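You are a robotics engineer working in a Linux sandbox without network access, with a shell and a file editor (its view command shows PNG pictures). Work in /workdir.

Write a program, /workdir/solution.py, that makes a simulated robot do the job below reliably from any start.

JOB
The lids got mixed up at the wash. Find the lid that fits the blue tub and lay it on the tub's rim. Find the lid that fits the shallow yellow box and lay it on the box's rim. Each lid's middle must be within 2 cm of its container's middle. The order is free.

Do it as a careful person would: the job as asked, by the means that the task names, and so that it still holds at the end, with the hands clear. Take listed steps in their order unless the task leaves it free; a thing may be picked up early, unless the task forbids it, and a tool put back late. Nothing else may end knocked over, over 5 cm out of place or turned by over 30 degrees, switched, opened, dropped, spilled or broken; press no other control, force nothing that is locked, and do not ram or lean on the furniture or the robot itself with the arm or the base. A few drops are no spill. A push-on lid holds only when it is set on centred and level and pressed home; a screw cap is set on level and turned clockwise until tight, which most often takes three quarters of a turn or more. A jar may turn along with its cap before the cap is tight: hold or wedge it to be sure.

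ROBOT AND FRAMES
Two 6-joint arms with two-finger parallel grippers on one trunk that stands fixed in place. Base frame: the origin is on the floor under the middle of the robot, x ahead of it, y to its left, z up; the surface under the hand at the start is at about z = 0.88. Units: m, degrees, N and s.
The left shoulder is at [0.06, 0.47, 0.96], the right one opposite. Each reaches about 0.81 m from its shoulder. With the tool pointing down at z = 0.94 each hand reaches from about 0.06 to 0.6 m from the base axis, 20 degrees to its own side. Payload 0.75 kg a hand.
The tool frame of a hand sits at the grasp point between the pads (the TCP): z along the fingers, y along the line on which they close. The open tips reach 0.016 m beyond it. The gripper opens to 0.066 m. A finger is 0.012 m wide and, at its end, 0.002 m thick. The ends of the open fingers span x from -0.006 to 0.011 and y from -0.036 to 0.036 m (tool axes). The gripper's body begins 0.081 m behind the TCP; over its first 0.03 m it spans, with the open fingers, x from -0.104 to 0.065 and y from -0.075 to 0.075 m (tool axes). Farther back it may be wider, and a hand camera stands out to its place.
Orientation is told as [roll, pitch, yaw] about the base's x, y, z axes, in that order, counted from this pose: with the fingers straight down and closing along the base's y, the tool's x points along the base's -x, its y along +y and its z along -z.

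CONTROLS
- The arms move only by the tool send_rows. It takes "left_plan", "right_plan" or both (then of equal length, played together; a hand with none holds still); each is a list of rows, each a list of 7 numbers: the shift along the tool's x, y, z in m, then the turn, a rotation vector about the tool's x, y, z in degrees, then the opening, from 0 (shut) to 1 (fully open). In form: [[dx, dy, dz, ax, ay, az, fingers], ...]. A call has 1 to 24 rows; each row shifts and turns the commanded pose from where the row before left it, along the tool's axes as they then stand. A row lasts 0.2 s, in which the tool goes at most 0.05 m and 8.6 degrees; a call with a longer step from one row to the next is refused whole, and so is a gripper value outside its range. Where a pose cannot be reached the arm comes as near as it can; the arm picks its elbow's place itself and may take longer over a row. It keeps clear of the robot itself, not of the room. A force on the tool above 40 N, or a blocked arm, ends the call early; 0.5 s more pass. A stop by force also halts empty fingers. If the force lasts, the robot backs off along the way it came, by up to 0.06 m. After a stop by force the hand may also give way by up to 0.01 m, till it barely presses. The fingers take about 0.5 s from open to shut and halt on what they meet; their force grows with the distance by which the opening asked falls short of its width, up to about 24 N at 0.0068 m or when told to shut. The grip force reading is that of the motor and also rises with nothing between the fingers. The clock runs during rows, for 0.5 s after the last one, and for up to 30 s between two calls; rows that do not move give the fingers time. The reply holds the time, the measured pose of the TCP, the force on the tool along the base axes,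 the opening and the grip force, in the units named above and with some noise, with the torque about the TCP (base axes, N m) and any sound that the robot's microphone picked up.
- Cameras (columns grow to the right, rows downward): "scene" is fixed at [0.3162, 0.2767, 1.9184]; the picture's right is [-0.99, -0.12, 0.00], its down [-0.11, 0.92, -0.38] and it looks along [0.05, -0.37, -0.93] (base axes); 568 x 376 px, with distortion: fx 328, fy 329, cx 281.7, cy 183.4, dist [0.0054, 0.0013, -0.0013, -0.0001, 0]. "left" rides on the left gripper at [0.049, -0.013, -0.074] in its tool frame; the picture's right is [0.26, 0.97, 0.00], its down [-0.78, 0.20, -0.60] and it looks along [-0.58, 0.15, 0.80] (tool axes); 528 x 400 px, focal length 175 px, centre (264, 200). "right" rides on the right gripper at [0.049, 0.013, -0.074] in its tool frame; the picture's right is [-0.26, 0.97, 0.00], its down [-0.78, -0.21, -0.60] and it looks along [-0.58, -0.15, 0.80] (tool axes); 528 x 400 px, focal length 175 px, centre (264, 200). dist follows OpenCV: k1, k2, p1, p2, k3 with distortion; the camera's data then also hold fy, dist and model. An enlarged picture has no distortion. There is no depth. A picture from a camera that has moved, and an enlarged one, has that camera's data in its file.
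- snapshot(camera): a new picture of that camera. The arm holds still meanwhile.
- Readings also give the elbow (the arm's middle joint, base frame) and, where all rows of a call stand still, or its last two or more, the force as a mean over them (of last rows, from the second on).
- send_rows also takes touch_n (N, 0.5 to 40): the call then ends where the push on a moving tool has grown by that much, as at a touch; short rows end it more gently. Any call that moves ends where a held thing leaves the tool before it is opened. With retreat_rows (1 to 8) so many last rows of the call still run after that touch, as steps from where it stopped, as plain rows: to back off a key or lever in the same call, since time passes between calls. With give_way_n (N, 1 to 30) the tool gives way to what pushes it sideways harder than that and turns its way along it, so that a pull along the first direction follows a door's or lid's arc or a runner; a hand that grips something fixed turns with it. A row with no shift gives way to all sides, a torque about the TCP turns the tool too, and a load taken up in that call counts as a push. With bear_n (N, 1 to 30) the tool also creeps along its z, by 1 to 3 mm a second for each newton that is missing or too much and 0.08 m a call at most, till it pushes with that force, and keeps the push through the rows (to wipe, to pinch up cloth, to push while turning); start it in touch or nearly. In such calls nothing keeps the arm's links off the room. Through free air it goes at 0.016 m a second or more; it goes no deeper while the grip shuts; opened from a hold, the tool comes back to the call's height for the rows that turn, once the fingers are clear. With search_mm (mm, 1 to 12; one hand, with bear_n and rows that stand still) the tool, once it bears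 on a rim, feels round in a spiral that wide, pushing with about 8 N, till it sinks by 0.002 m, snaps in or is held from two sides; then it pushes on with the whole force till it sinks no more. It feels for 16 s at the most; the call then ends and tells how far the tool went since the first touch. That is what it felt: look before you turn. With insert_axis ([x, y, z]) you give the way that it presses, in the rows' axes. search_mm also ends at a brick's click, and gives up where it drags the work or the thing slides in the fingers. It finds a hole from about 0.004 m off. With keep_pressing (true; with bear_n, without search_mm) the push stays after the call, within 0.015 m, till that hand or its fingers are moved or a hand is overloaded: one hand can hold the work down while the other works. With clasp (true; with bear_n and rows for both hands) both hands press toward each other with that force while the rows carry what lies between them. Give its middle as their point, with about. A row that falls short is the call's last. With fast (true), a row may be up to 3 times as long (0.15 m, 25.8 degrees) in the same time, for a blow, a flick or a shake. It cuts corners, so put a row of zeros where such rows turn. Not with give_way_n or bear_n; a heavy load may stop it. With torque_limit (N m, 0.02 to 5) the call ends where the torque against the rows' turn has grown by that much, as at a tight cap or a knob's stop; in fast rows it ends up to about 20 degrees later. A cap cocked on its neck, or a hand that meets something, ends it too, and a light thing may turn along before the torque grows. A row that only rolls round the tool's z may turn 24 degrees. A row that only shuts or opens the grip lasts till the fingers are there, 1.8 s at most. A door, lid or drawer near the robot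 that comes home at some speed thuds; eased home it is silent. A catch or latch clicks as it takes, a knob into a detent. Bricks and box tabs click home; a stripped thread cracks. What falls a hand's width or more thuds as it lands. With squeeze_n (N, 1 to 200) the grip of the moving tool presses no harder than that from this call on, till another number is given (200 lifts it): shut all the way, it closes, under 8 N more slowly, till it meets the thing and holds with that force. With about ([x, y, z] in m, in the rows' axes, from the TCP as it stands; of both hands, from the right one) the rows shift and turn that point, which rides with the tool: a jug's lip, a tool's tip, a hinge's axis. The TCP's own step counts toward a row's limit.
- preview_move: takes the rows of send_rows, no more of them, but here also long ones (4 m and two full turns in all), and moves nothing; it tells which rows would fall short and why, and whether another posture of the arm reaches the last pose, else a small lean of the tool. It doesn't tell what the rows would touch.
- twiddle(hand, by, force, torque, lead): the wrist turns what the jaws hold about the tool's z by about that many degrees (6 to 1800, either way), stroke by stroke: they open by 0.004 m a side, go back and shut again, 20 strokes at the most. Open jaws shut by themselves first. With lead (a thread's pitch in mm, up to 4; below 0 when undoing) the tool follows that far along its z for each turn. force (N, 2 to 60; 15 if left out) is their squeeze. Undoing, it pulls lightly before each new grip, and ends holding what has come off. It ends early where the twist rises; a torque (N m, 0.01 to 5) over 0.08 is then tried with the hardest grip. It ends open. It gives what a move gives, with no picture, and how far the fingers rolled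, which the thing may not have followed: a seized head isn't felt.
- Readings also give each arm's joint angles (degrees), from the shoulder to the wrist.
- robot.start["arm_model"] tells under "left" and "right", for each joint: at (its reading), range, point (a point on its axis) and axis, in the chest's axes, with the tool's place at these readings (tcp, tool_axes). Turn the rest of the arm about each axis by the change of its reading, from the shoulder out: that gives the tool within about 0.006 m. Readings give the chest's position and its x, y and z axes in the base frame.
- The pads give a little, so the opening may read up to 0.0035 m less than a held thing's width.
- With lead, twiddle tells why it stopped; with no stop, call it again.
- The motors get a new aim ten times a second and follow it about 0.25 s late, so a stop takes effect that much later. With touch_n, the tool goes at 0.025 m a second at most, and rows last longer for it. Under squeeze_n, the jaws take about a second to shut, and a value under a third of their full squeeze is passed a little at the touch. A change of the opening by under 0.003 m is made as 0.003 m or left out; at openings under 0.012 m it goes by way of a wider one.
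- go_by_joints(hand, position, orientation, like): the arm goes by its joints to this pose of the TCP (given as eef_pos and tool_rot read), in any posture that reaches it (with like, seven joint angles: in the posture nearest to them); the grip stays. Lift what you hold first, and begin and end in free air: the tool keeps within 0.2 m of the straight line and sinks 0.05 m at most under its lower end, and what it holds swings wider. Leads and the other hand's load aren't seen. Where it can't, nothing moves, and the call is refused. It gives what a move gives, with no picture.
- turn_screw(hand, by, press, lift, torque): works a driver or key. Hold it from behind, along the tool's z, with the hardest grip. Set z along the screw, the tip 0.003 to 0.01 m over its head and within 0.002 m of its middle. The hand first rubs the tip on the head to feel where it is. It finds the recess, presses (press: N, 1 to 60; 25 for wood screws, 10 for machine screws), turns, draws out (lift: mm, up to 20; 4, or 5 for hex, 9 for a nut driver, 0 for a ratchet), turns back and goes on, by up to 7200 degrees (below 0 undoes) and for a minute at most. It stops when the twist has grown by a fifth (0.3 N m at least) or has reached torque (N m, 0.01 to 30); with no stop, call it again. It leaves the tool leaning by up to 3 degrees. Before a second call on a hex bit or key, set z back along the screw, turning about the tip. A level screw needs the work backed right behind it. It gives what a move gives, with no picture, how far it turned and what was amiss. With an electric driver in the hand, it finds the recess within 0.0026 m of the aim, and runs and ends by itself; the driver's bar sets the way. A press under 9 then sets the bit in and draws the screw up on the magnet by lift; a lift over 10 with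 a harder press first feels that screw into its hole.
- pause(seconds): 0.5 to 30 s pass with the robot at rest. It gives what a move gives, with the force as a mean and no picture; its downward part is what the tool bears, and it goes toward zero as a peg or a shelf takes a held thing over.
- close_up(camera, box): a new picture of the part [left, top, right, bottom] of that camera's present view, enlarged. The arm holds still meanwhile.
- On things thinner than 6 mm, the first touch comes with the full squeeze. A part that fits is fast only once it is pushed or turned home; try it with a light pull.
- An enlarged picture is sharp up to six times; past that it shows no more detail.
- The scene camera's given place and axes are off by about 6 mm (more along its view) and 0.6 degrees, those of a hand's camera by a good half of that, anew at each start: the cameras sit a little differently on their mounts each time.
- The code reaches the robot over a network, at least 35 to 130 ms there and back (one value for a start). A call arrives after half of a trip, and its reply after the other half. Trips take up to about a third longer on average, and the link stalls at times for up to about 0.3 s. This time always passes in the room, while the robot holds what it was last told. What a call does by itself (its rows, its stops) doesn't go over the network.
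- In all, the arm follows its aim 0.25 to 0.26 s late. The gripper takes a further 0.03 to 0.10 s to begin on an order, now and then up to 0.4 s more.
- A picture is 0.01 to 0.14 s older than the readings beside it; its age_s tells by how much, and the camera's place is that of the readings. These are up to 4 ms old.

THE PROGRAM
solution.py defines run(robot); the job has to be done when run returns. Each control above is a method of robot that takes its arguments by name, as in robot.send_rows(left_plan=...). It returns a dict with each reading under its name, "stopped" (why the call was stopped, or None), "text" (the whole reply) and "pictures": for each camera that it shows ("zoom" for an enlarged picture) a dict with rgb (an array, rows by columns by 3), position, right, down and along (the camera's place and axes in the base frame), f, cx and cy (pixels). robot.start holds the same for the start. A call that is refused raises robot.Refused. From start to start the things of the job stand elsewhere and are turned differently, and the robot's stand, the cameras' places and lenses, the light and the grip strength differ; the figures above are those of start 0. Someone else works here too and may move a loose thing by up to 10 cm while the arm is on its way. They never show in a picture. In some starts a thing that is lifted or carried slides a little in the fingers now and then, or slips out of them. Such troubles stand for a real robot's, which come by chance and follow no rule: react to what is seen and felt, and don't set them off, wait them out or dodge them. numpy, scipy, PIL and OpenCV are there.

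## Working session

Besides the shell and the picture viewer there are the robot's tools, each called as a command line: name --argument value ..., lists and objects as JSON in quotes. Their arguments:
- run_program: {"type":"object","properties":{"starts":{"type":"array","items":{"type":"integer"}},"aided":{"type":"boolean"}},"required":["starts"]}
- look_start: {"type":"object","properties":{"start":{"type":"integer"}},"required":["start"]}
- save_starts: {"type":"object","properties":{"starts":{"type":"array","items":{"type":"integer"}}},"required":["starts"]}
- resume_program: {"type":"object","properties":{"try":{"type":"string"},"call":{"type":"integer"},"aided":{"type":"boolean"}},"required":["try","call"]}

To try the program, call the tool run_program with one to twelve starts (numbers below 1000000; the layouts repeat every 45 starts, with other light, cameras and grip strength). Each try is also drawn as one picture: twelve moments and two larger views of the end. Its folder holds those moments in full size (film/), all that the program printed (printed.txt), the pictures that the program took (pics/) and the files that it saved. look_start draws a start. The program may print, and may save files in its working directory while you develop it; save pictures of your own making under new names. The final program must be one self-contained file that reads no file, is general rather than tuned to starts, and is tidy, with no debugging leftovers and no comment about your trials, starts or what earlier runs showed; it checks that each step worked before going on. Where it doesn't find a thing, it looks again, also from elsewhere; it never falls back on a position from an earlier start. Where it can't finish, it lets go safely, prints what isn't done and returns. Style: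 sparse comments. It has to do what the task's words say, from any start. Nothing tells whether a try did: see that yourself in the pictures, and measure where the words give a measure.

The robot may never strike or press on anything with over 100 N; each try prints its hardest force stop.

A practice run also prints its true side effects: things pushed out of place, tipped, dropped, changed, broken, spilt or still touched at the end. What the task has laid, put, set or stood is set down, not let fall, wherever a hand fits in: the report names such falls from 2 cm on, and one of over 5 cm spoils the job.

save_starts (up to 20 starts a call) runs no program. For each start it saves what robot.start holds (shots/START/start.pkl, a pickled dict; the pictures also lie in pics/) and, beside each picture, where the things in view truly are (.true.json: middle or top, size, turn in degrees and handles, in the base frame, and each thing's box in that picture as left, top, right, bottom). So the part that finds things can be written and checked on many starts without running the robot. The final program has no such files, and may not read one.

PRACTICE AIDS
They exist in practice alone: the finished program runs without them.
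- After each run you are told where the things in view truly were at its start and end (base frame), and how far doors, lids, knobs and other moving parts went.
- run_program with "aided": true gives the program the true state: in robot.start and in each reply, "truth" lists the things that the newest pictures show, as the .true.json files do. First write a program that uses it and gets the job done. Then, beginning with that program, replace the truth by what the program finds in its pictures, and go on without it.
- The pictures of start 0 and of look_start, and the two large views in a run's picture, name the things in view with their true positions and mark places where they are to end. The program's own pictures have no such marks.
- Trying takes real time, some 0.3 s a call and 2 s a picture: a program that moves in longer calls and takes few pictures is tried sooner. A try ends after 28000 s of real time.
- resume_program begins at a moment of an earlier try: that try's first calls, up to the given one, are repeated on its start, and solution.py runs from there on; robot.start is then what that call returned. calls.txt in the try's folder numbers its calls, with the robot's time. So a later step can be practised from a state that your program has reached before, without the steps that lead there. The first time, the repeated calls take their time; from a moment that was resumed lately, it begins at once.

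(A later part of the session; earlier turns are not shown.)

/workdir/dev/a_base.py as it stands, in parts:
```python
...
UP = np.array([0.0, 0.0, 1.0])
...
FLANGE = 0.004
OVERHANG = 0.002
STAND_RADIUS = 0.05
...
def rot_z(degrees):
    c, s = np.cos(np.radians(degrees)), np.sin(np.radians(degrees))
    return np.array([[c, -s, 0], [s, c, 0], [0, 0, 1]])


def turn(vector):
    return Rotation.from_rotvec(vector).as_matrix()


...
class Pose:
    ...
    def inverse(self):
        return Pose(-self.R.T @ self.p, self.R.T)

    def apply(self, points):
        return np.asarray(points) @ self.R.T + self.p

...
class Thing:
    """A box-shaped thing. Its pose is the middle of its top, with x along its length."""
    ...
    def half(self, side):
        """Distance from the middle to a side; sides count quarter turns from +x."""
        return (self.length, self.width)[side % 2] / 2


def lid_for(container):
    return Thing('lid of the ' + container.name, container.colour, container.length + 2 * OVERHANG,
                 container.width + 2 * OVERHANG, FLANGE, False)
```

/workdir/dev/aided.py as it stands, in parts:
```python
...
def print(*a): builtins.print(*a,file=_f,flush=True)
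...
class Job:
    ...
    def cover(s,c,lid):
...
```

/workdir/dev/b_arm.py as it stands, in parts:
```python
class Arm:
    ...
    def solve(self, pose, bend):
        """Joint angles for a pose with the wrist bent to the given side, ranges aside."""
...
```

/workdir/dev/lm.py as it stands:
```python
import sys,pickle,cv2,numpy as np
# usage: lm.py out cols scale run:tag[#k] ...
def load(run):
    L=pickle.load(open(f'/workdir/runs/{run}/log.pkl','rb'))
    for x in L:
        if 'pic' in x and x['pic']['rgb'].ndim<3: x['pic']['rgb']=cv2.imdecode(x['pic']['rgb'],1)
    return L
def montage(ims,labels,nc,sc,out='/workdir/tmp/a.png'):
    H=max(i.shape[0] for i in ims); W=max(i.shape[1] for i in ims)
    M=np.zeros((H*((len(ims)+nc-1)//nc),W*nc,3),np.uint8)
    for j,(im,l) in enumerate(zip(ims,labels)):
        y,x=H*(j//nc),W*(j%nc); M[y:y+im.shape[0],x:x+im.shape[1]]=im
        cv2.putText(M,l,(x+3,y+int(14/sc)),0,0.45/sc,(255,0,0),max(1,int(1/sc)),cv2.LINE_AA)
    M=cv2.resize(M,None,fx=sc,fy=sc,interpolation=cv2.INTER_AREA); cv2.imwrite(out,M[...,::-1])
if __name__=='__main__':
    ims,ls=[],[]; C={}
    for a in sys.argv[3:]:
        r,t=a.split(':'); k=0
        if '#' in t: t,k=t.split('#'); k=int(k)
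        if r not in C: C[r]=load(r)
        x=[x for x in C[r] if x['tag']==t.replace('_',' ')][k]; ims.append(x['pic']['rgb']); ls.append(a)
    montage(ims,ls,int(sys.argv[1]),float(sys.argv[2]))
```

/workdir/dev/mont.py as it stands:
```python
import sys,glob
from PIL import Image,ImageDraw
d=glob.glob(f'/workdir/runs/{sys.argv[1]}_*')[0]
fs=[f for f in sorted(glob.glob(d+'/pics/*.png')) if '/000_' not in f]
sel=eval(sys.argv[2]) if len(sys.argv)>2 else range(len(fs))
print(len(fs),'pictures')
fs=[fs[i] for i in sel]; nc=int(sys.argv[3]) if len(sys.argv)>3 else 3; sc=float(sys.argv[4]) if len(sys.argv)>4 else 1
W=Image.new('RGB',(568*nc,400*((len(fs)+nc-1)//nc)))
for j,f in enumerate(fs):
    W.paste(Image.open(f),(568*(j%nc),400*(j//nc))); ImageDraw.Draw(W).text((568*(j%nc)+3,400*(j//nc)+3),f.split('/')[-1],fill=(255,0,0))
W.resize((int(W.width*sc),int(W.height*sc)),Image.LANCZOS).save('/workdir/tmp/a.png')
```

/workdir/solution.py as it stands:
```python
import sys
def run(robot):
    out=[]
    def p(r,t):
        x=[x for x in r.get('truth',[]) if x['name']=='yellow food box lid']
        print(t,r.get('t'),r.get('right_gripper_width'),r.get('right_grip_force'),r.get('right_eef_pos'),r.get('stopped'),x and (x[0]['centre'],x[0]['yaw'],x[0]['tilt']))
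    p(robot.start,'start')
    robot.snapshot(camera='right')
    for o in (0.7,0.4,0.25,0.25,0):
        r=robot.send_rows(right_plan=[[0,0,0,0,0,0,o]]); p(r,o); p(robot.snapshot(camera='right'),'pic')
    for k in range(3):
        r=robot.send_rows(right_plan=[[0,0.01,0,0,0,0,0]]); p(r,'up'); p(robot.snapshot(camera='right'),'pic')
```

resume_program --try "010_start0" --call 66 --aided true

```text
start 0: the program ran to its end; ended at 81 s after 17 calls; force stops 0; side effects: none; picture: runs/011_start0/film.png
truly, at the start (base frame, m): blue tub lid middle [0.42, 0.27, 1.009], turned -180.0 degrees; blue tub middle [0.395, 0.11, 0.908], turned -160.0 degrees; yellow food box lid middle [0.48, -0.4, 1.009], turned 90.0 degrees; yellow food box middle [0.56, -0.17, 1.006], turned 180.0 degrees; sugar pot middle [0.42, 0.27, 0.942], turned 90.0 degrees; mixing bowl middle [0.56, -0.17, 0.935], turned 90.0 degrees; measuring cup middle [0.48, -0.4, 0.943], turned 90.0 degrees; calculator equals key middle [0.62, 0.137, 0.899], slid to -0.0 (shut 0.0, open 0.002); calculator divide key middle [0.625, 0.16, 0.899], slid to -0.0 (shut 0.0, open 0.002); calculator zero key middle [0.63, 0.184, 0.899], slid to -0.0 (shut 0.0, open 0.002); calculator plus key middle [0.643, 0.132, 0.899], slid to -0.0 (shut 0.0, open 0.002); mug middle [0.617, 0.266, 0.936], turned -85.0 degrees; calculator three key middle [0.648, 0.156, 0.899], slid to -0.0 (shut 0.0, open 0.002)
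truly, at the end (base frame, m): blue tub lid middle [0.397, 0.108, 0.936], turned -161.0 degrees; blue tub middle [0.395, 0.11, 0.908], turned -160.0 degrees; yellow food box lid middle [0.479, -0.4, 1.009], turned 91.0 degrees; yellow food box middle [0.56, -0.17, 1.006], turned 180.0 degrees; measuring cup middle [0.48, -0.4, 0.943], turned 90.0 degrees; mixing bowl middle [0.56, -0.17, 0.935], turned 90.0 degrees; sugar pot lid middle [0.453, -0.6, 0.915], turned 90.0 degrees; order book cover middle [0.745, -0.415, 0.889], turned to -0.0 degrees (shut 0.0, open 170.0); order book middle [0.745, -0.415, 0.884], turned 95.0 degrees; steel basin middle [0.6, -0.62, 0.91], turned 90.0 degrees; ballpoint pen middle [0.775, -0.349, 0.885], turned -173.0 degrees; ballpoint pen middle [0.785, -0.304, 0.885], turned -178.0 degrees; ballpoint pen middle [0.721, -0.089, 0.885], turned 148.0 degrees
truly, parts that move: calculator equals key slides from 0 (shut) to 2 (open) mm: -0 at the start, -0 to -0 on the way, -0 at the end; calculator divide key slides from 0 (shut) to 2 (open) mm: -0 at the start, -0 to -0 on the way, -0 at the end; calculator zero key slides from 0 (shut) to 2 (open) mm: -0 at the start, -0 to -0 on the way, -0 at the end; calculator plus key slides from 0 (shut) to 2 (open) mm: -0 at the start, -0 to -0 on the way, -0 at the end; calculator three key slides from 0 (shut) to 2 (open) mm: -0 at the start, -0 to -0 on the way, -0 at the end; calculator one key slides from 0 (shut) to 2 (open) mm: -0 at the start, -0 to -0 on the way, -0 at the end; calculator two key slides from 0 (shut) to 2 (open) mm: -0 at the start, -0 to -0 on the way, -0 at the end; calculator four key slides from 0 (shut) to 2 (open) mm: -0 at the start, -0 to -0 on the way, -0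 at the end
start 72.5 0.066 0.1 [0.4151, -0.3283, 1.0243] None ([0.48, -0.4, 1.009], 90.0, 0)
0.7 73.6 0.0459 0.0 [0.4153, -0.3283, 1.0248] None ([0.48, -0.4, 1.009], 90.0, 0)
pic None None None None None ([0.48, -0.4, 1.009], 90.0, 0)
0.4 74.7 0.0261 0.3 [0.4158, -0.3281, 1.0242] None ([0.48, -0.401, 1.012], 90.0, 4)
pic None None None None None ([0.48, -0.401, 1.012], 90.0, 4)
0.25 76.0 0.0158 0.0 [0.4157, -0.3282, 1.0245] None ([0.479, -0.4, 1.009], 91.0, 0)
pic None None None None None ([0.479, -0.4, 1.009], 91.0, 0)
0.25 77.0 0.0158 0.0 [0.4156, -0.3282, 1.0246] None ([0.479, -0.4, 1.009], 91.0, 0)
pic None None None None None ([0.479, -0.4, 1.009], 91.0, 0)
0 78.1 0.0 18.7 [0.4155, -0.3282, 1.0249] None ([0.479, -0.4, 1.009], 91.0, 0)
pic None None None None None ([0.479, -0.4, 1.009], 91.0, 0)
up 79.0 0.0 19.2 [0.4149, -0.3289, 1.0307] None ([0.479, -0.4, 1.009], 91.0, 0)
pic None None None None None ([0.479, -0.4, 1.009], 91.0, 0)
up 79.9 0.0 18.9 [0.4151, -0.33, 1.0401] None ([0.479, -0.4, 1.009], 91.0, 0)
pic None None None None None ([0.479, -0.4, 1.009], 91.0, 0)
up 80.9 0.0 18.8 [0.4149, -0.331, 1.0505] None ([0.479, -0.4, 1.009], 91.0, 0)
pic None None None None None ([0.479, -0.4, 1.009], 91.0, 0)
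```

```bash
cd /workdir; cp tmp/keep.py solution.py; python dev/mont.py 011 "[0,1,2,3,5,8]" 3 0.8
```

```text
10 pictures
```

View /workdir/tmp/a.png

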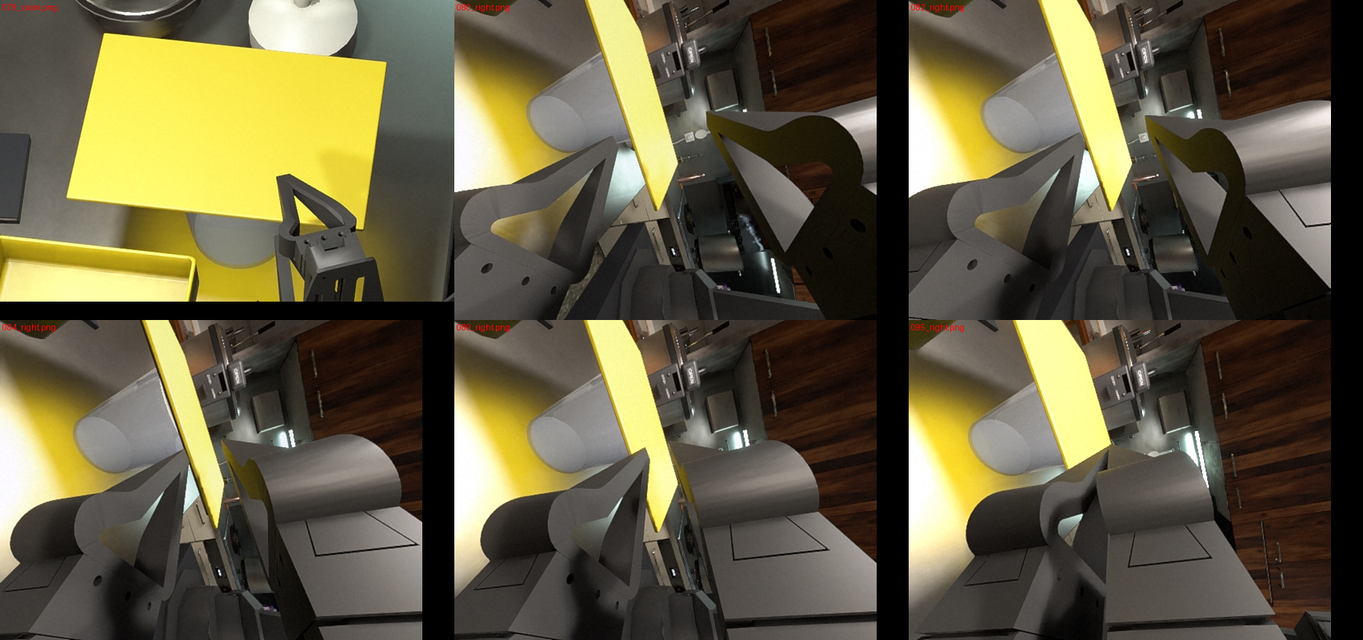

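```bash
cd /workdir; cat > dev/data.py <<'E'
import pickle,glob,json,cv2,numpy as np,os,sys,time
sys.path.insert(0,'/workdir/dev')
from lm import load,montage
RUNS=sorted(os.path.basename(os.path.dirname(p)) for p in glob.glob('/workdir/runs/0[01][09]_*/log.pkl'))
NAMES={'blue':('blue tub','blue tub lid'),'yellow':('yellow food box','yellow food box lid')}
def true_pose(x):
    return Pose(np.array([*x['centre'][:2],x['centre'][2]+x['size'][2]/2]),rot_z(x['yaw']+(90 if 'yellow' in x['name'] else 0)))
E
python - <<'E'
import sys; sys.path.insert(0,'dev')
exec(open('dev/data.py').read())
ims=[];ls=[]
for r in RUNS:
    L=load(r); ims.append(L[0]['pic']['rgb']); ls.append(r)
montage(ims,ls,4,0.72); print(len(ims),set(i.shape for i in ims))
print({k:v for k,v in L[0]['pic'].items() if k!='rgb'}); print({k:v for k,v in L[4]['pic'].items() if k!='rgb'}); print(L[4]['truth']['blue tub lid'])
E
```

```text
20 {(376, 568, 3)}
{'position': array([ 0.2939, -0.0158,  1.9911]), 'right': array([-0.45 , -0.893,  0.   ]), 'down': array([-0.8852,  0.446 , -0.1325]), 'along': array([ 0.1183, -0.0596, -0.9912]), 'f': 454.3, 'cx': 281.7, 'cy': 183.4, 'fy': 455.7, 'dist': array([ 0.0054,  0.0013, -0.0013, -0.0001,  0.    ]), 'model': 'radial', 'age_s': 0.02}
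{'position': array([0.252 , 0.2009, 1.1045]), 'right': array([-0.069 , -0.2731, -0.9595]), 'down': array([-0.7448,  0.654 , -0.1326]), 'along': array([ 0.6637,  0.7055, -0.2485]), 'f': 174.6, 'cx': 264.0, 'cy': 200.0, 'age_s': 0.015}
{'name': 'blue tub lid', 'centre': [0.42, 0.27, 1.009], 'size': [0.144, 0.104, 0.008], 'yaw': -180.0, 'tilt': 0, 'foot_top_z': [1.005, 1.013]}
```

View /workdir/tmp/a.png

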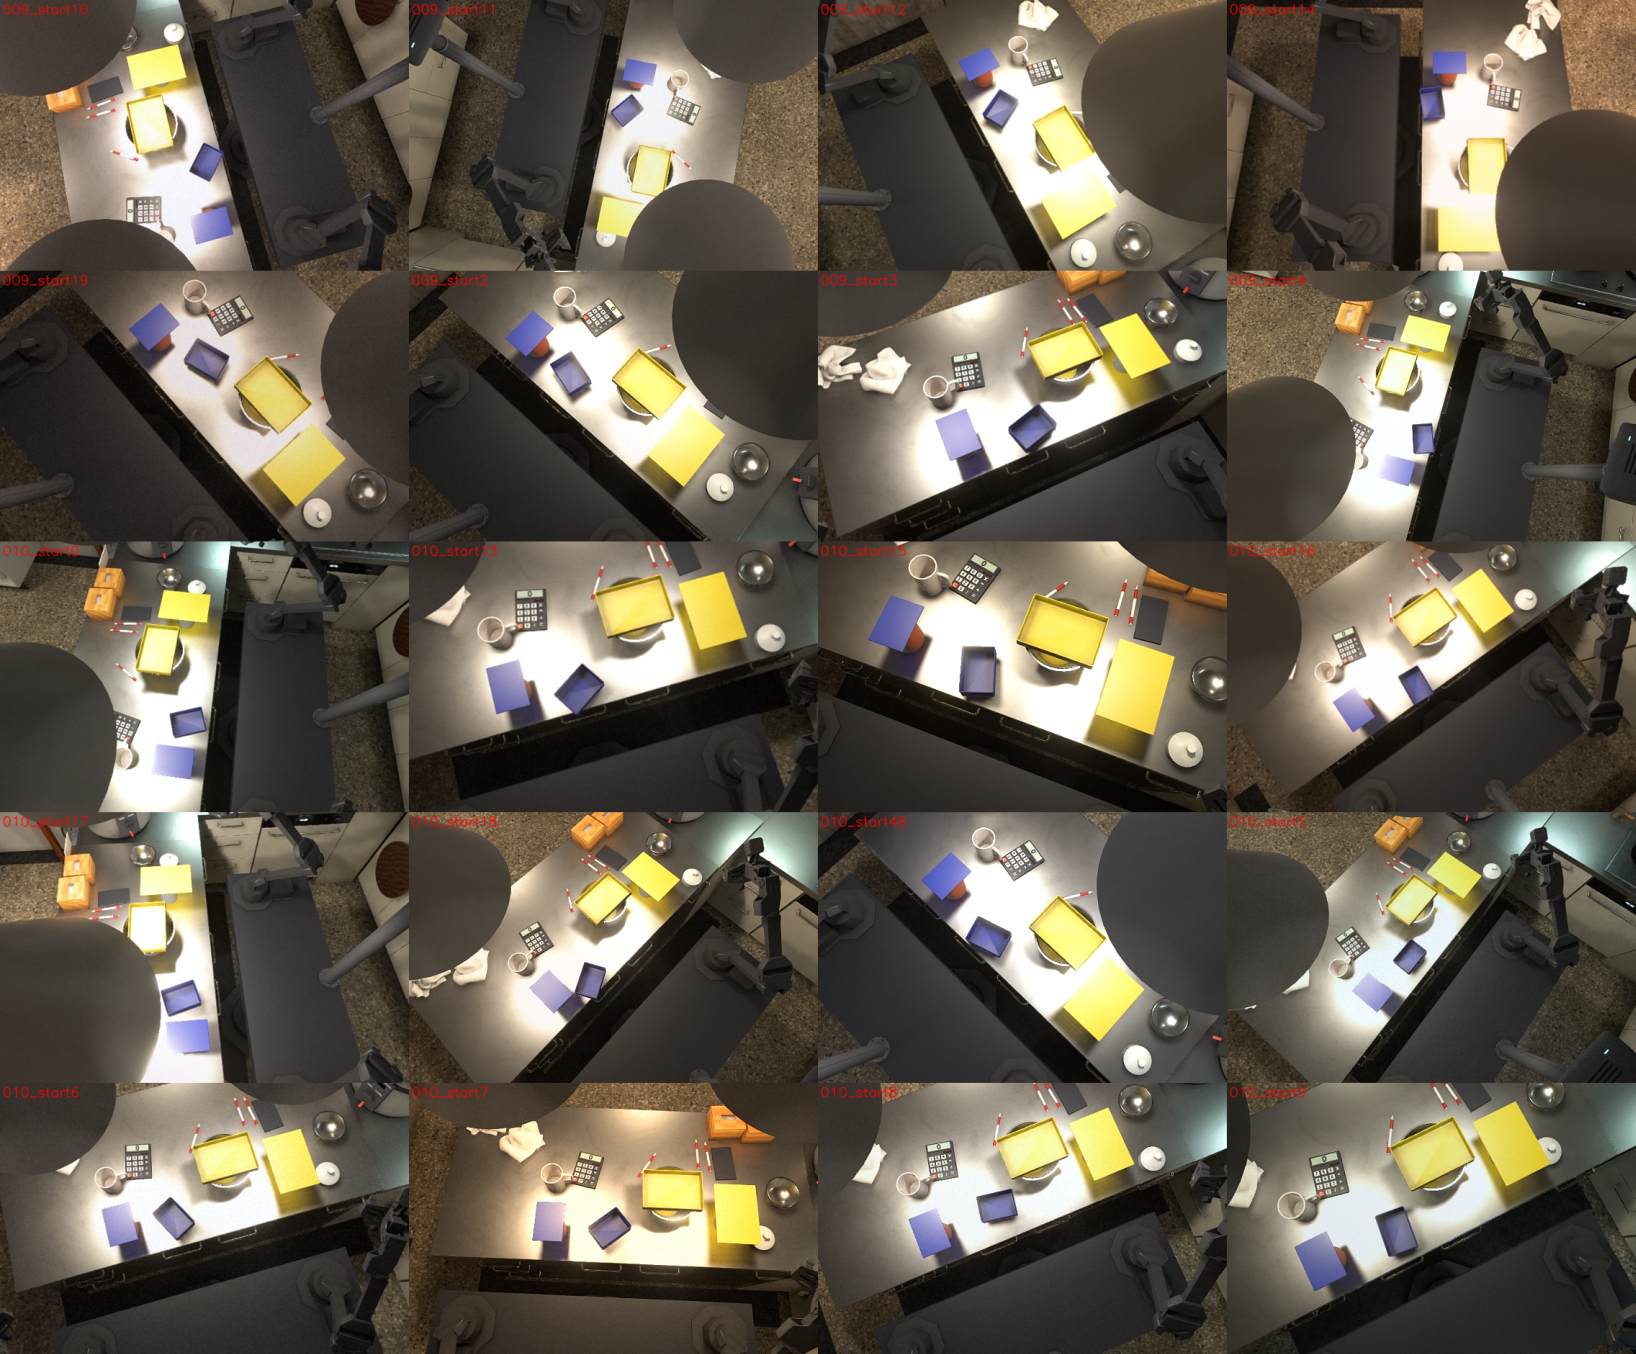

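```bash
cd /workdir; cat > dev/d_see.py <<'E'
class View:
    """A picture with its camera."""

    def __init__(self, picture):
        axes = np.stack([picture['right'], picture['down'], picture['along']], axis=1)
        self.pose = Pose(np.array(picture['position'], float), Rotation.from_matrix(axes).as_matrix())
        self.focal = np.array([picture['f'], picture.get('fy', picture['f'])])
        self.centre = np.array([picture['cx'], picture['cy']])
        self.dist = picture.get('dist', np.zeros(5))
        self.rgb = np.asarray(picture['rgb'], np.float32)
        self.size = np.array(self.rgb.shape[1::-1])

    def project(self, points):
        local = (points - self.pose.p) @ self.pose.R
        x, y = np.moveaxis(local[..., :2] / np.maximum(local[..., 2:], 1e-3), -1, 0)
        k1, k2, p1, p2, k3 = self.dist
        r = np.minimum(x * x + y * y, 2)
        gain = 1 + r * (k1 + r * (k2 + r * k3)) + 2 * (p1 * y + p2 * x)
        return np.stack([x * gain + p2 * r, y * gain + p1 * r], axis=-1) * self.focal + self.centre - 0.5

    def shows(self, pixels):
        return np.all((pixels > 1) & (pixels < self.size - 2), axis=-1)


def sample(image, pixels):
    return cv2.remap(image, pixels.astype(np.float32), None, cv2.INTER_LINEAR, borderMode=cv2.BORDER_REPLICATE)


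def tint(rgb, colour):
    """How clearly pixels have the colour, from 0 to 1."""
    r, g, b = np.moveaxis(rgb, -1, 0)
    excess = b - np.maximum(r, g) if colour == 'blue' else g - b - 1.2 * np.abs(r - g)
    return np.clip((excess - 7) / (0.12 * rgb.max(axis=-1) + 3), 0, 1)


def outline(thing, inset=0.0, depth=0.0, count=32):
    """Points round a level rectangle in the thing's frame, and the outward direction at each."""
    points, outward = [], []
    for side in range(4):
        R = rot_z(90 * side)
        along = np.linspace(-1, 1, count) * (thing.half(side + 1) - inset - 0.007)
        points.append(R[:, 0] * (thing.half(side) - inset) + np.outer(along, R[:, 1]) - UP * depth)
        outward.append(np.tile(R[:, 0], (count, 1)))
    return np.concatenate(points), np.concatenate(outward)


def sighted_through(thing, points, eye):
    """Whether the lines from points to an eye, all in the thing's frame, cross its top."""
    share = points[:, 2] / (points[:, 2] - eye[2] + 1e-9)
    crossing = points + share[:, None] * (eye - points)
    return (share > -0.05) & (share < 1) & np.all(np.abs(crossing[:, :2]) < [thing.half(0), thing.half(1)], axis=1)


def visible_edges(thing, pose, view, cover):
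    """The thing's edges that face the camera and are not hidden under cover."""
    eye = pose.inverse().apply(view.pose.p)
    parts = [outline(thing)]
    points, outward = outline(thing, depth=thing.height)
    facing = np.sum((eye - points) * outward, axis=1) > 0
    parts.append((points[facing], outward[facing]))
    if thing.hollow:
        parts.append(outline(thing, WALL))
        points, outward = outline(thing, WALL, thing.height - WALL, 16)
        open_to_view = sighted_through(thing, points, eye)
        parts.append((points[open_to_view], outward[open_to_view]))
    points, outward = (np.concatenate(part) for part in zip(*parts))
    keep = view.shows(view.project(pose.apply(points)))
    if cover:
        to_cover = cover.pose.inverse()
        keep &= ~sighted_through(cover, (to_cover @ pose).apply(points), to_cover.apply(view.pose.p))
    return points[keep], outward[keep]


def edge_steps(view, thing, pose, points, outward, span):
    """Search across each edge point for sharp steps with the thing's colour on their inner side.

    Returns the search directions, the steps' offsets and weights, and the colour just inside each point.
    """
    pixels = view.project(pose.apply(points))
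    tangents = view.project(pose.apply(points + 0.001 * np.cross(UP, outward))) - pixels
    tangents /= np.linalg.norm(tangents, axis=1, keepdims=True) + 1e-9
    normals = tangents[:, ::-1] * [1, -1]

    def inside(others):
        return np.sum((pixels - view.project(pose.apply(others))) * normals, axis=1)

    normals *= np.sign(inside(points * [0.5, 0.5, 0]))[:, None]
    offsets = np.arange(-span - 45, span + 6)
    lines = pixels[:, None] + normals[:, None] * offsets[:, None]
    rgb = np.mean([sample(view.rgb, lines + tangents[:, None] * k) for k in (-3, -1.5, 0, 1.5, 3)], axis=0)
    slope = ndimage.gaussian_filter1d(rgb, 0.7, axis=1, order=1)
    sharp = np.linalg.norm(slope - ndimage.median_filter(slope, (1, 13, 1)), axis=2)
    strength = np.clip((sharp - 1.5) / (sharp + 3), 0, 1)
    colour = np.roll(ndimage.maximum_filter1d(tint(rgb, thing.colour), 3, axis=1), 3, axis=1)
    before, after = np.roll(sharp, 1, axis=1), np.roll(sharp, -1, axis=1)
    weights = strength * (0.1 + 0.9 * colour) * (sharp > before) * (sharp >= after)
    if not thing.hollow:
        # A lid's top is plain: steps with further steps inside them belong to something else.
        top = points * [1, 1, 0]
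        clutter = np.cumsum(np.maximum(strength - 0.25, 0), axis=1)
        near, far = (np.take_along_axis(clutter, np.clip(np.arange(len(offsets)) - back.astype(int)[:, None], 0, None), 1)
                     for back in (np.clip(inside(top), 0, 15) + 4, np.clip(inside(top - 0.04 * outward), 4, 45)))
        weights *= 0.2 + 0.8 * np.exp(-1.5 * np.maximum(near - far, 0))
    weights *= (np.abs(offsets) <= span) & view.shows(lines)
    peaks = offsets + 0.5 * (before - after) / np.minimum(before + after - 2 * sharp, -1e-6)
    best = np.argsort(-weights, axis=1)[:, :6]
    return normals, np.take_along_axis(peaks, best, 1), np.take_along_axis(weights, best, 1), colour[:, span + 45]


@dataclass
class Fit:
    pose: Pose
    score: float
    support: float
    doubt: float


@dataclass
class Leeway:
    """How a pose may be off: standard deviations of shifts, and of turns about a pivot."""
    pivot: np.ndarray
    shifts: np.ndarray
    degrees: tuple

    def moved(self, pose, u):
        R = turn(np.radians(self.degrees) * u[3:])
        return Pose(self.pivot + R @ (pose.p - self.pivot) + u[:3] @ self.shifts, R @ pose.R)


def fit(view, thing, guess, leeway, cover=None):
    """The pose near a guess at which the thing's edges best match the picture."""
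    noise = 2.5

    def linearise(u, span=None):
        pose = leeway.moved(guess, u)
        points, outward = visible_edges(thing, pose, view, cover)
        if len(points) < 20:
            return None
        pixels = view.project(pose.apply(points))
        rates = np.stack([view.project(leeway.moved(guess, u + 0.01 * axis).apply(points)) - pixels
                          for axis in np.eye(6)], axis=2) / 0.01
        span = span or int(np.clip(2.5 * np.median(np.linalg.norm(rates, axis=2)), 8, 80))
        normals, *steps = edge_steps(view, thing, pose, points, outward, span)
        return np.einsum('ni,nik->nk', normals, rates), *steps

    def settle(base, trials, rates, peaks, weights, blurs):
        for blur in blurs:
            misses = peaks - ((trials - base) @ rates.T)[..., None]
            pulls = weights * np.exp(-0.5 * (misses / blur) ** 2)
            best = pulls.argmax(axis=2)[..., None]
            miss, pull = (np.take_along_axis(values, best, 2)[..., 0] for values in (misses, pulls))
            weighted = pull[..., None] * rates / noise ** 2
            information = weighted.transpose(0, 2, 1) @ rates + np.eye(6)
            drive = (weighted * miss[..., None]).sum(axis=1) - trials
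            trials = trials + np.linalg.solve(information, drive[..., None])[..., 0]
        return trials, pull, information

    first = linearise(np.zeros(6))
    if first is None or not first[2].any():
        return None
    rates, peaks, weights, _ = first
    chances = weights.ravel().astype(float) ** 2
    drawn = np.random.default_rng(0).choice(len(chances), (400, 6), p=chances / chances.sum())
    rows = rates[drawn // peaks.shape[1]]
    trials = rows.transpose(0, 2, 1) @ np.linalg.solve(rows @ rows.transpose(0, 2, 1) + 4 * np.eye(6),
                                                       peaks.ravel()[drawn][..., None])
    trials = np.vstack([np.zeros(6), trials[..., 0]])
    trials, pull, _ = settle(0, trials, rates, peaks, weights, (6, 4, 3, 2.5, 2))
    starts = []
    for u in trials[np.argsort(0.5 * (trials ** 2).sum(axis=1) - pull.sum(axis=1))]:
        if len(starts) < 6 and all(np.abs(rates @ (u - other)).mean() > 1.2 for other in starts):
            starts.append(u)
    fits = []
    for u in starts:
        for blurs in (4, 3, 2), (2, 1.5, 1.5), (1.2, 1, 1):
            model = linearise(u, 10)
            if model is None:
                break
            (u,), (pull,), (information,) = settle(u, u[None], *model[:3], blurs)
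        else:
            pose = leeway.moved(guess, u)
            corners = outline(thing, count=2)[0]
            sway = np.stack([leeway.moved(guess, u + 0.01 * axis).apply(corners) - pose.apply(corners)
                             for axis in np.eye(6)], axis=2) / 0.01
            doubt = np.sqrt(np.einsum('nik,kl,nil->n', sway, np.linalg.inv(information), sway).max())
            score = (pull.sum() - 0.5 * u @ u) / (len(pull) + 20)
            fits.append(Fit(pose, score, pull.sum() / (0.1 + 0.9 * model[3]).sum(), doubt))
    return max(fits, key=lambda result: result.score, default=None)


def scene_leeway(view, pose, across, height, tilt, yaw):
    """Leeway of a pose seen from above, where a change of height runs along the line of sight."""
    sight = view.pose.p - pose.p
    return Leeway(pose.p, np.array([[across, 0, 0], [0, across, 0], sight / sight[2] * height]), (tilt, tilt, yaw))


E
sed -i 's/^OVERHANG = 0.002/OVERHANG = 0.002\nWALL = 0.003/' dev/a_base.py
cat > dev/vt.py <<'E'
for f in ('a_base','b_arm','c_plan','d_see','data'): exec(open(f'/workdir/dev/{f}.py').read())
np.set_printoptions(precision=1,suppress=True,linewidth=170)
def things(colour):
    c=Thing('blue tub','blue',.14,.1,.056,True) if colour=='blue' else Thing('yellow box','yellow',.22,.15,.031,True)
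    return c,lid_for(c)
def draw(im,view,thing,pose,col=(0,255,0),cover=None,k=1):
    P,_=visible_edges(thing,pose,view,cover)
    for u in view.project(pose.apply(P)): cv2.circle(im,tuple((((u+0.5)*k-0.5)*16).astype(int)),12,col,-1,cv2.LINE_AA,4)
    return im
def dyaw(a,b): return (a.yaw-b.yaw+90)%180-90
_cache={}
def L_(r):
    return load(r)
E
cat > dev/t1.py <<'E'
exec(open('/workdir/dev/vt.py').read())
rng=np.random.default_rng(1); ims=[];ls=[]
for r in RUNS:
    L=load(r); line=r[4:].ljust(8)
    for col in NAMES:
        for k,tag in enumerate(('pot','lid')):
            x=[x for x in L if x['tag']==col+' '+tag][0]; th=things(col)[k]; v=View(x['pic']); T=true_pose(x['truth'][NAMES[col][k]])
            lw=scene_leeway(v,T,0.012,0.04,0.01,6); g=lw.moved(T,rng.normal(size=6)*0.7)
            t0=time.time(); f=fit(v,th,g,scene_leeway(v,g,0.012,0.04,0.01,6)); dt=time.time()-t0
            line+='| %3.0f %3.0f %3.0f %4.1f s%.2f d%.0f '%(*(f.pose.p-T.p)*1000,dyaw(f.pose,T),f.score,f.doubt*1000)
            ims.append(draw(x['pic']['rgb'].copy(),v,th,f.pose)); ls.append(r)
    print(line)
print(dt); pickle.dump((ims,ls),open('/workdir/tmp/ims.pkl','wb'))
E
python dev/t1.py
```

```text
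start10 |   9  10   5 -0.4 s0.63 d2 |   7  12  -2  0.1 s0.69 d2 |   7  10  -1 -0.0 s0.72 d2 |   7   8  -6 -0.0 s0.67 d2 
start11 |  11   1  -6 -0.8 s0.59 d3 |  14   3 -14 -0.7 s0.75 d3 |   8  -4 -12 -0.8 s0.64 d2 |   4  -3  -9 -0.9 s0.58 d4 
start12 |  11   7  -6 -0.0 s0.47 d3 |  13   8  -7 -0.3 s0.71 d3 |   9   3  -2 -0.6 s0.73 d2 |   8   4  -7 -0.5 s0.79 d2 
start14 |  -6  -0  -3 -0.1 s0.51 d2 |  -5   3  -7 -0.0 s0.68 d2 |  -5  -2   3  0.2 s0.53 d2 |  -5  -2   3  0.1 s0.65 d2 
start19 |  12   9   6 -0.7 s0.42 d3 |  13  10   3 -0.4 s0.71 d3 |  10   6   6 -0.4 s0.69 d2 |   9   5  -1 -0.3 s0.76 d3 
start2  |   5   8 -12 -0.2 s0.45 d3 |   6  10 -15 -0.1 s0.74 d3 |   3   6  -9 -0.2 s0.76 d2 |   4   6 -14 -0.2 s0.78 d2 
start3  |   1 -12 -11  0.6 s0.54 d3 |   3 -10 -18  0.0 s0.69 d3 |  -1 -11  -7  0.2 s0.68 d2 |   3 -15 -11  0.1 s0.65 d3 
start4  |  -0   3 -55 -0.4 s0.60 d2 |  -2   6 -36 -0.3 s0.65 d3 |  -2   5 -34 -0.0 s0.74 d2 |  -2   3 -39  0.0 s0.71 d2 
start0  |   7  -9   2 -0.4 s0.51 d2 |   8  -7  -7 -0.1 s0.69 d2 |   5  -6   8  0.2 s0.63 d2 |   7 -11   6 -0.1 s0.77 d2 
start13 |   7   8  -2  0.1 s0.50 d3 |   9  10 -11  0.0 s0.68 d3 |   7   8  -4  0.1 s0.62 d2 |  10   5 -11  0.0 s0.74 d3 
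start15 |  10   3  -1  0.3 s0.38 d2 |  11   6  -5  0.3 s0.74 d3 |   8   2   5  0.1 s0.65 d2 |  10   1  -1 -0.0 s0.78 d2 
start16 |  -9   4  -4 -0.6 s0.60 d3 |  -6   7 -14 -0.3 s0.62 d3 | -10   3  -4 -0.2 s0.68 d2 | -10   1  -9 -0.2 s0.78 d3 
start17 |   2  -7  -1 -0.8 s0.53 d2 |   3  -9 -11 -0.2 s0.74 d2 |   0  -7   0 -0.2 s0.63 d2 |   4 -23 -19 -0.3 s0.59 d4 
start18 |  -6  -7  -9  0.3 s0.57 d3 |  -3  -6 -18 -0.1 s0.52 d4 |  -7  -6  -6  0.1 s0.70 d2 |  -5 -10 -11  0.0 s0.70 d3 
start48 |   8  -6   0  0.3 s0.57 d2 |   9  -3  -5 -0.1 s0.74 d3 |   7  -7   5 -0.1 s0.72 d2 |   7  -8   2 -0.2 s0.82 d2 
start5  |  11  11 -18 -0.4 s0.60 d3 |  12  11 -24 -0.0 s0.73 d3 |  13  10 -24  0.1 s0.70 d2 |  14   7 -29  0.0 s0.68 d3 
start6  |  14 -21  -8  0.0 s0.51 d4 |  16 -17 -19 -0.0 s0.63 d4 |  11 -20   4  0.3 s0.64 d2 |  14 -22   1  0.1 s0.71 d3 
start7  | -12   8  -8  0.2 s0.42 d3 |  -8  11 -13 -0.2 s0.34 d4 | -12   6  -9 -0.3 s0.62 d1 | -11   3 -17  0.1 s0.69 d2 
start8  |  -0   7   3  0.1 s0.57 d2 |   3  10  -9 -0.1 s0.75 d3 |  -0   6  -2 -0.1 s0.69 d2 |  -1   5  -5 -0.2 s0.79 d2 
start9  |  15   3  10  0.6 s0.64 d2 |  14   5   4  0.4 s0.72 d3 |  15   3  10  0.2 s0.70 d2 |  15   2   8  0.0 s0.77 d2 
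0.10647439956665039
```

```bash
cd /workdir; python - <<'E'
import sys; sys.path.insert(0,'dev')
exec(open('dev/data.py').read())
ims,ls=pickle.load(open('tmp/ims.pkl','rb'))
idx=[7*4,4*4,12*4+3,17*4+1,10*4,3*4+2]
montage([ims[i] for i in idx],[ls[i] for i in idx],3,1)
E
```

```text
(no output)
```

View /workdir/tmp/a.png

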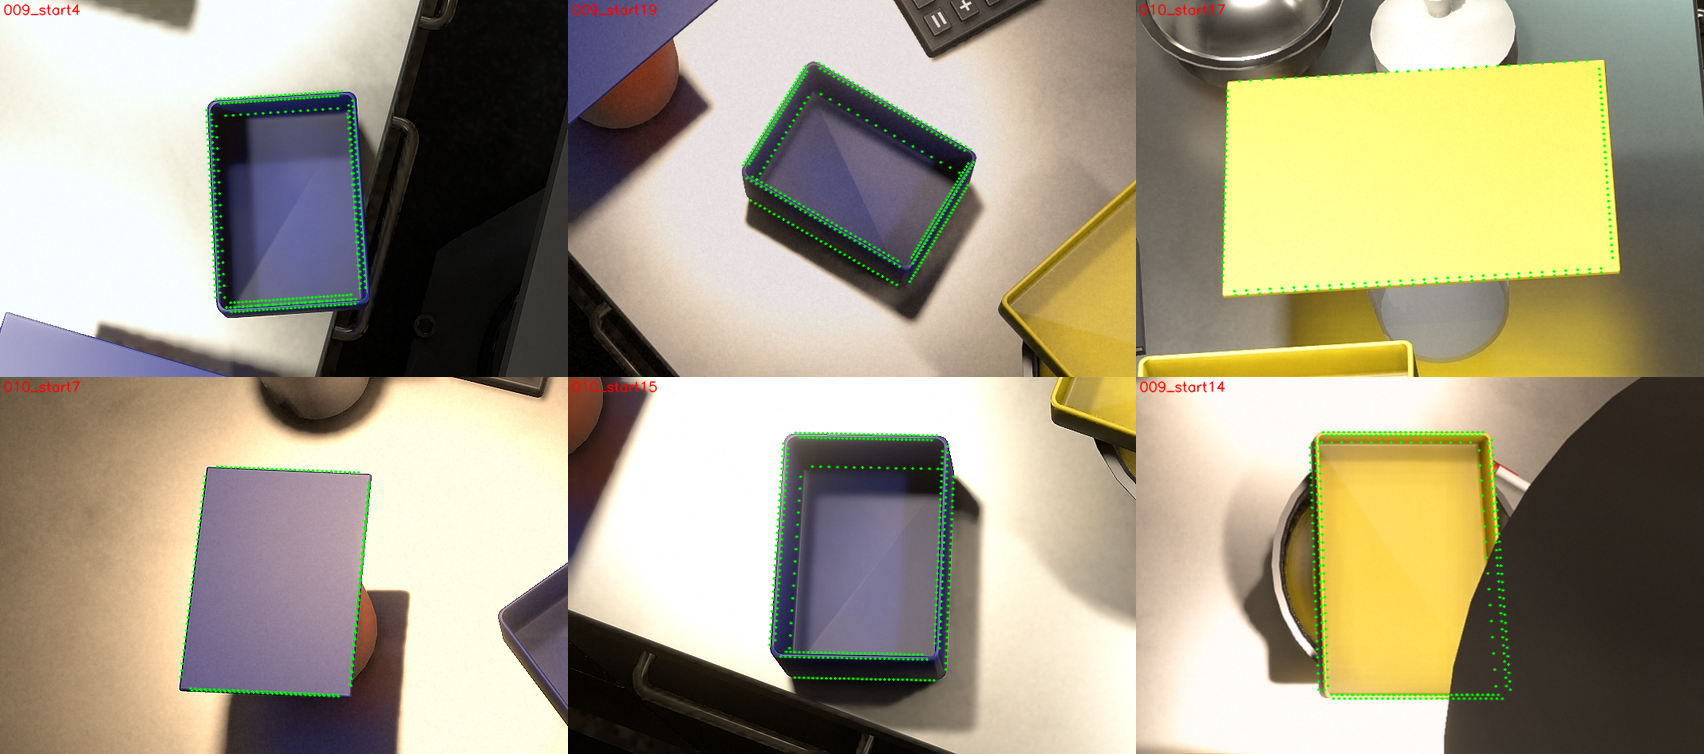

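```bash
cd /workdir; python - <<'E'
p='dev/d_see.py'; s=open(p).read()
s=s.replace("self.rgb = np.asarray(picture['rgb'], np.float32)","self.rgb = balanced(np.asarray(picture['rgb'], np.float32))")
s='''def balanced(rgb):
    """The picture without its colour cast, judged by its greyish parts. Burnt-out pixels stay as they are."""
    pixels = rgb[::4, ::4].reshape(-1, 3) + 1
    pixels = pixels[(pixels.max(axis=1) < 245) & (pixels.max(axis=1) > 70)]
    gains = np.ones(3)
    for limit in (1.6, 1.35, 1.25):
        grey = pixels[(pixels * gains).max(axis=1) < limit * (pixels * gains).min(axis=1)]
        if len(grey) > 300:
            gains = np.median(grey[:, 1:2] / grey, axis=0)
    share = np.clip((255 - rgb.max(axis=2, keepdims=True)) / 25, 0.3, 1)
    return (rgb * (1 + share * (gains - 1))).astype(np.float32)


'''+s
open(p,'w').write(s)
E
cat > dev/t2.py <<'E'
exec(open('/workdir/dev/vt.py').read())
ims=[];ls=[]
for r in RUNS:
    L=load(r); x=L[0]; v=View(x['pic']); im=np.clip(v.rgb,0,255).astype(np.uint8)
    b,y=tint(v.rgb,'blue'),tint(v.rgb,'yellow'); g=v.rgb.mean(2)*0.3
    ims.append(np.clip(np.stack([g+y*180,g+y*180,g+b*200],-1),0,255).astype(np.uint8)); ls.append(r)
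montage(ims,ls,5,0.55)
E
python dev/t2.py
```

```text
(no output)
```

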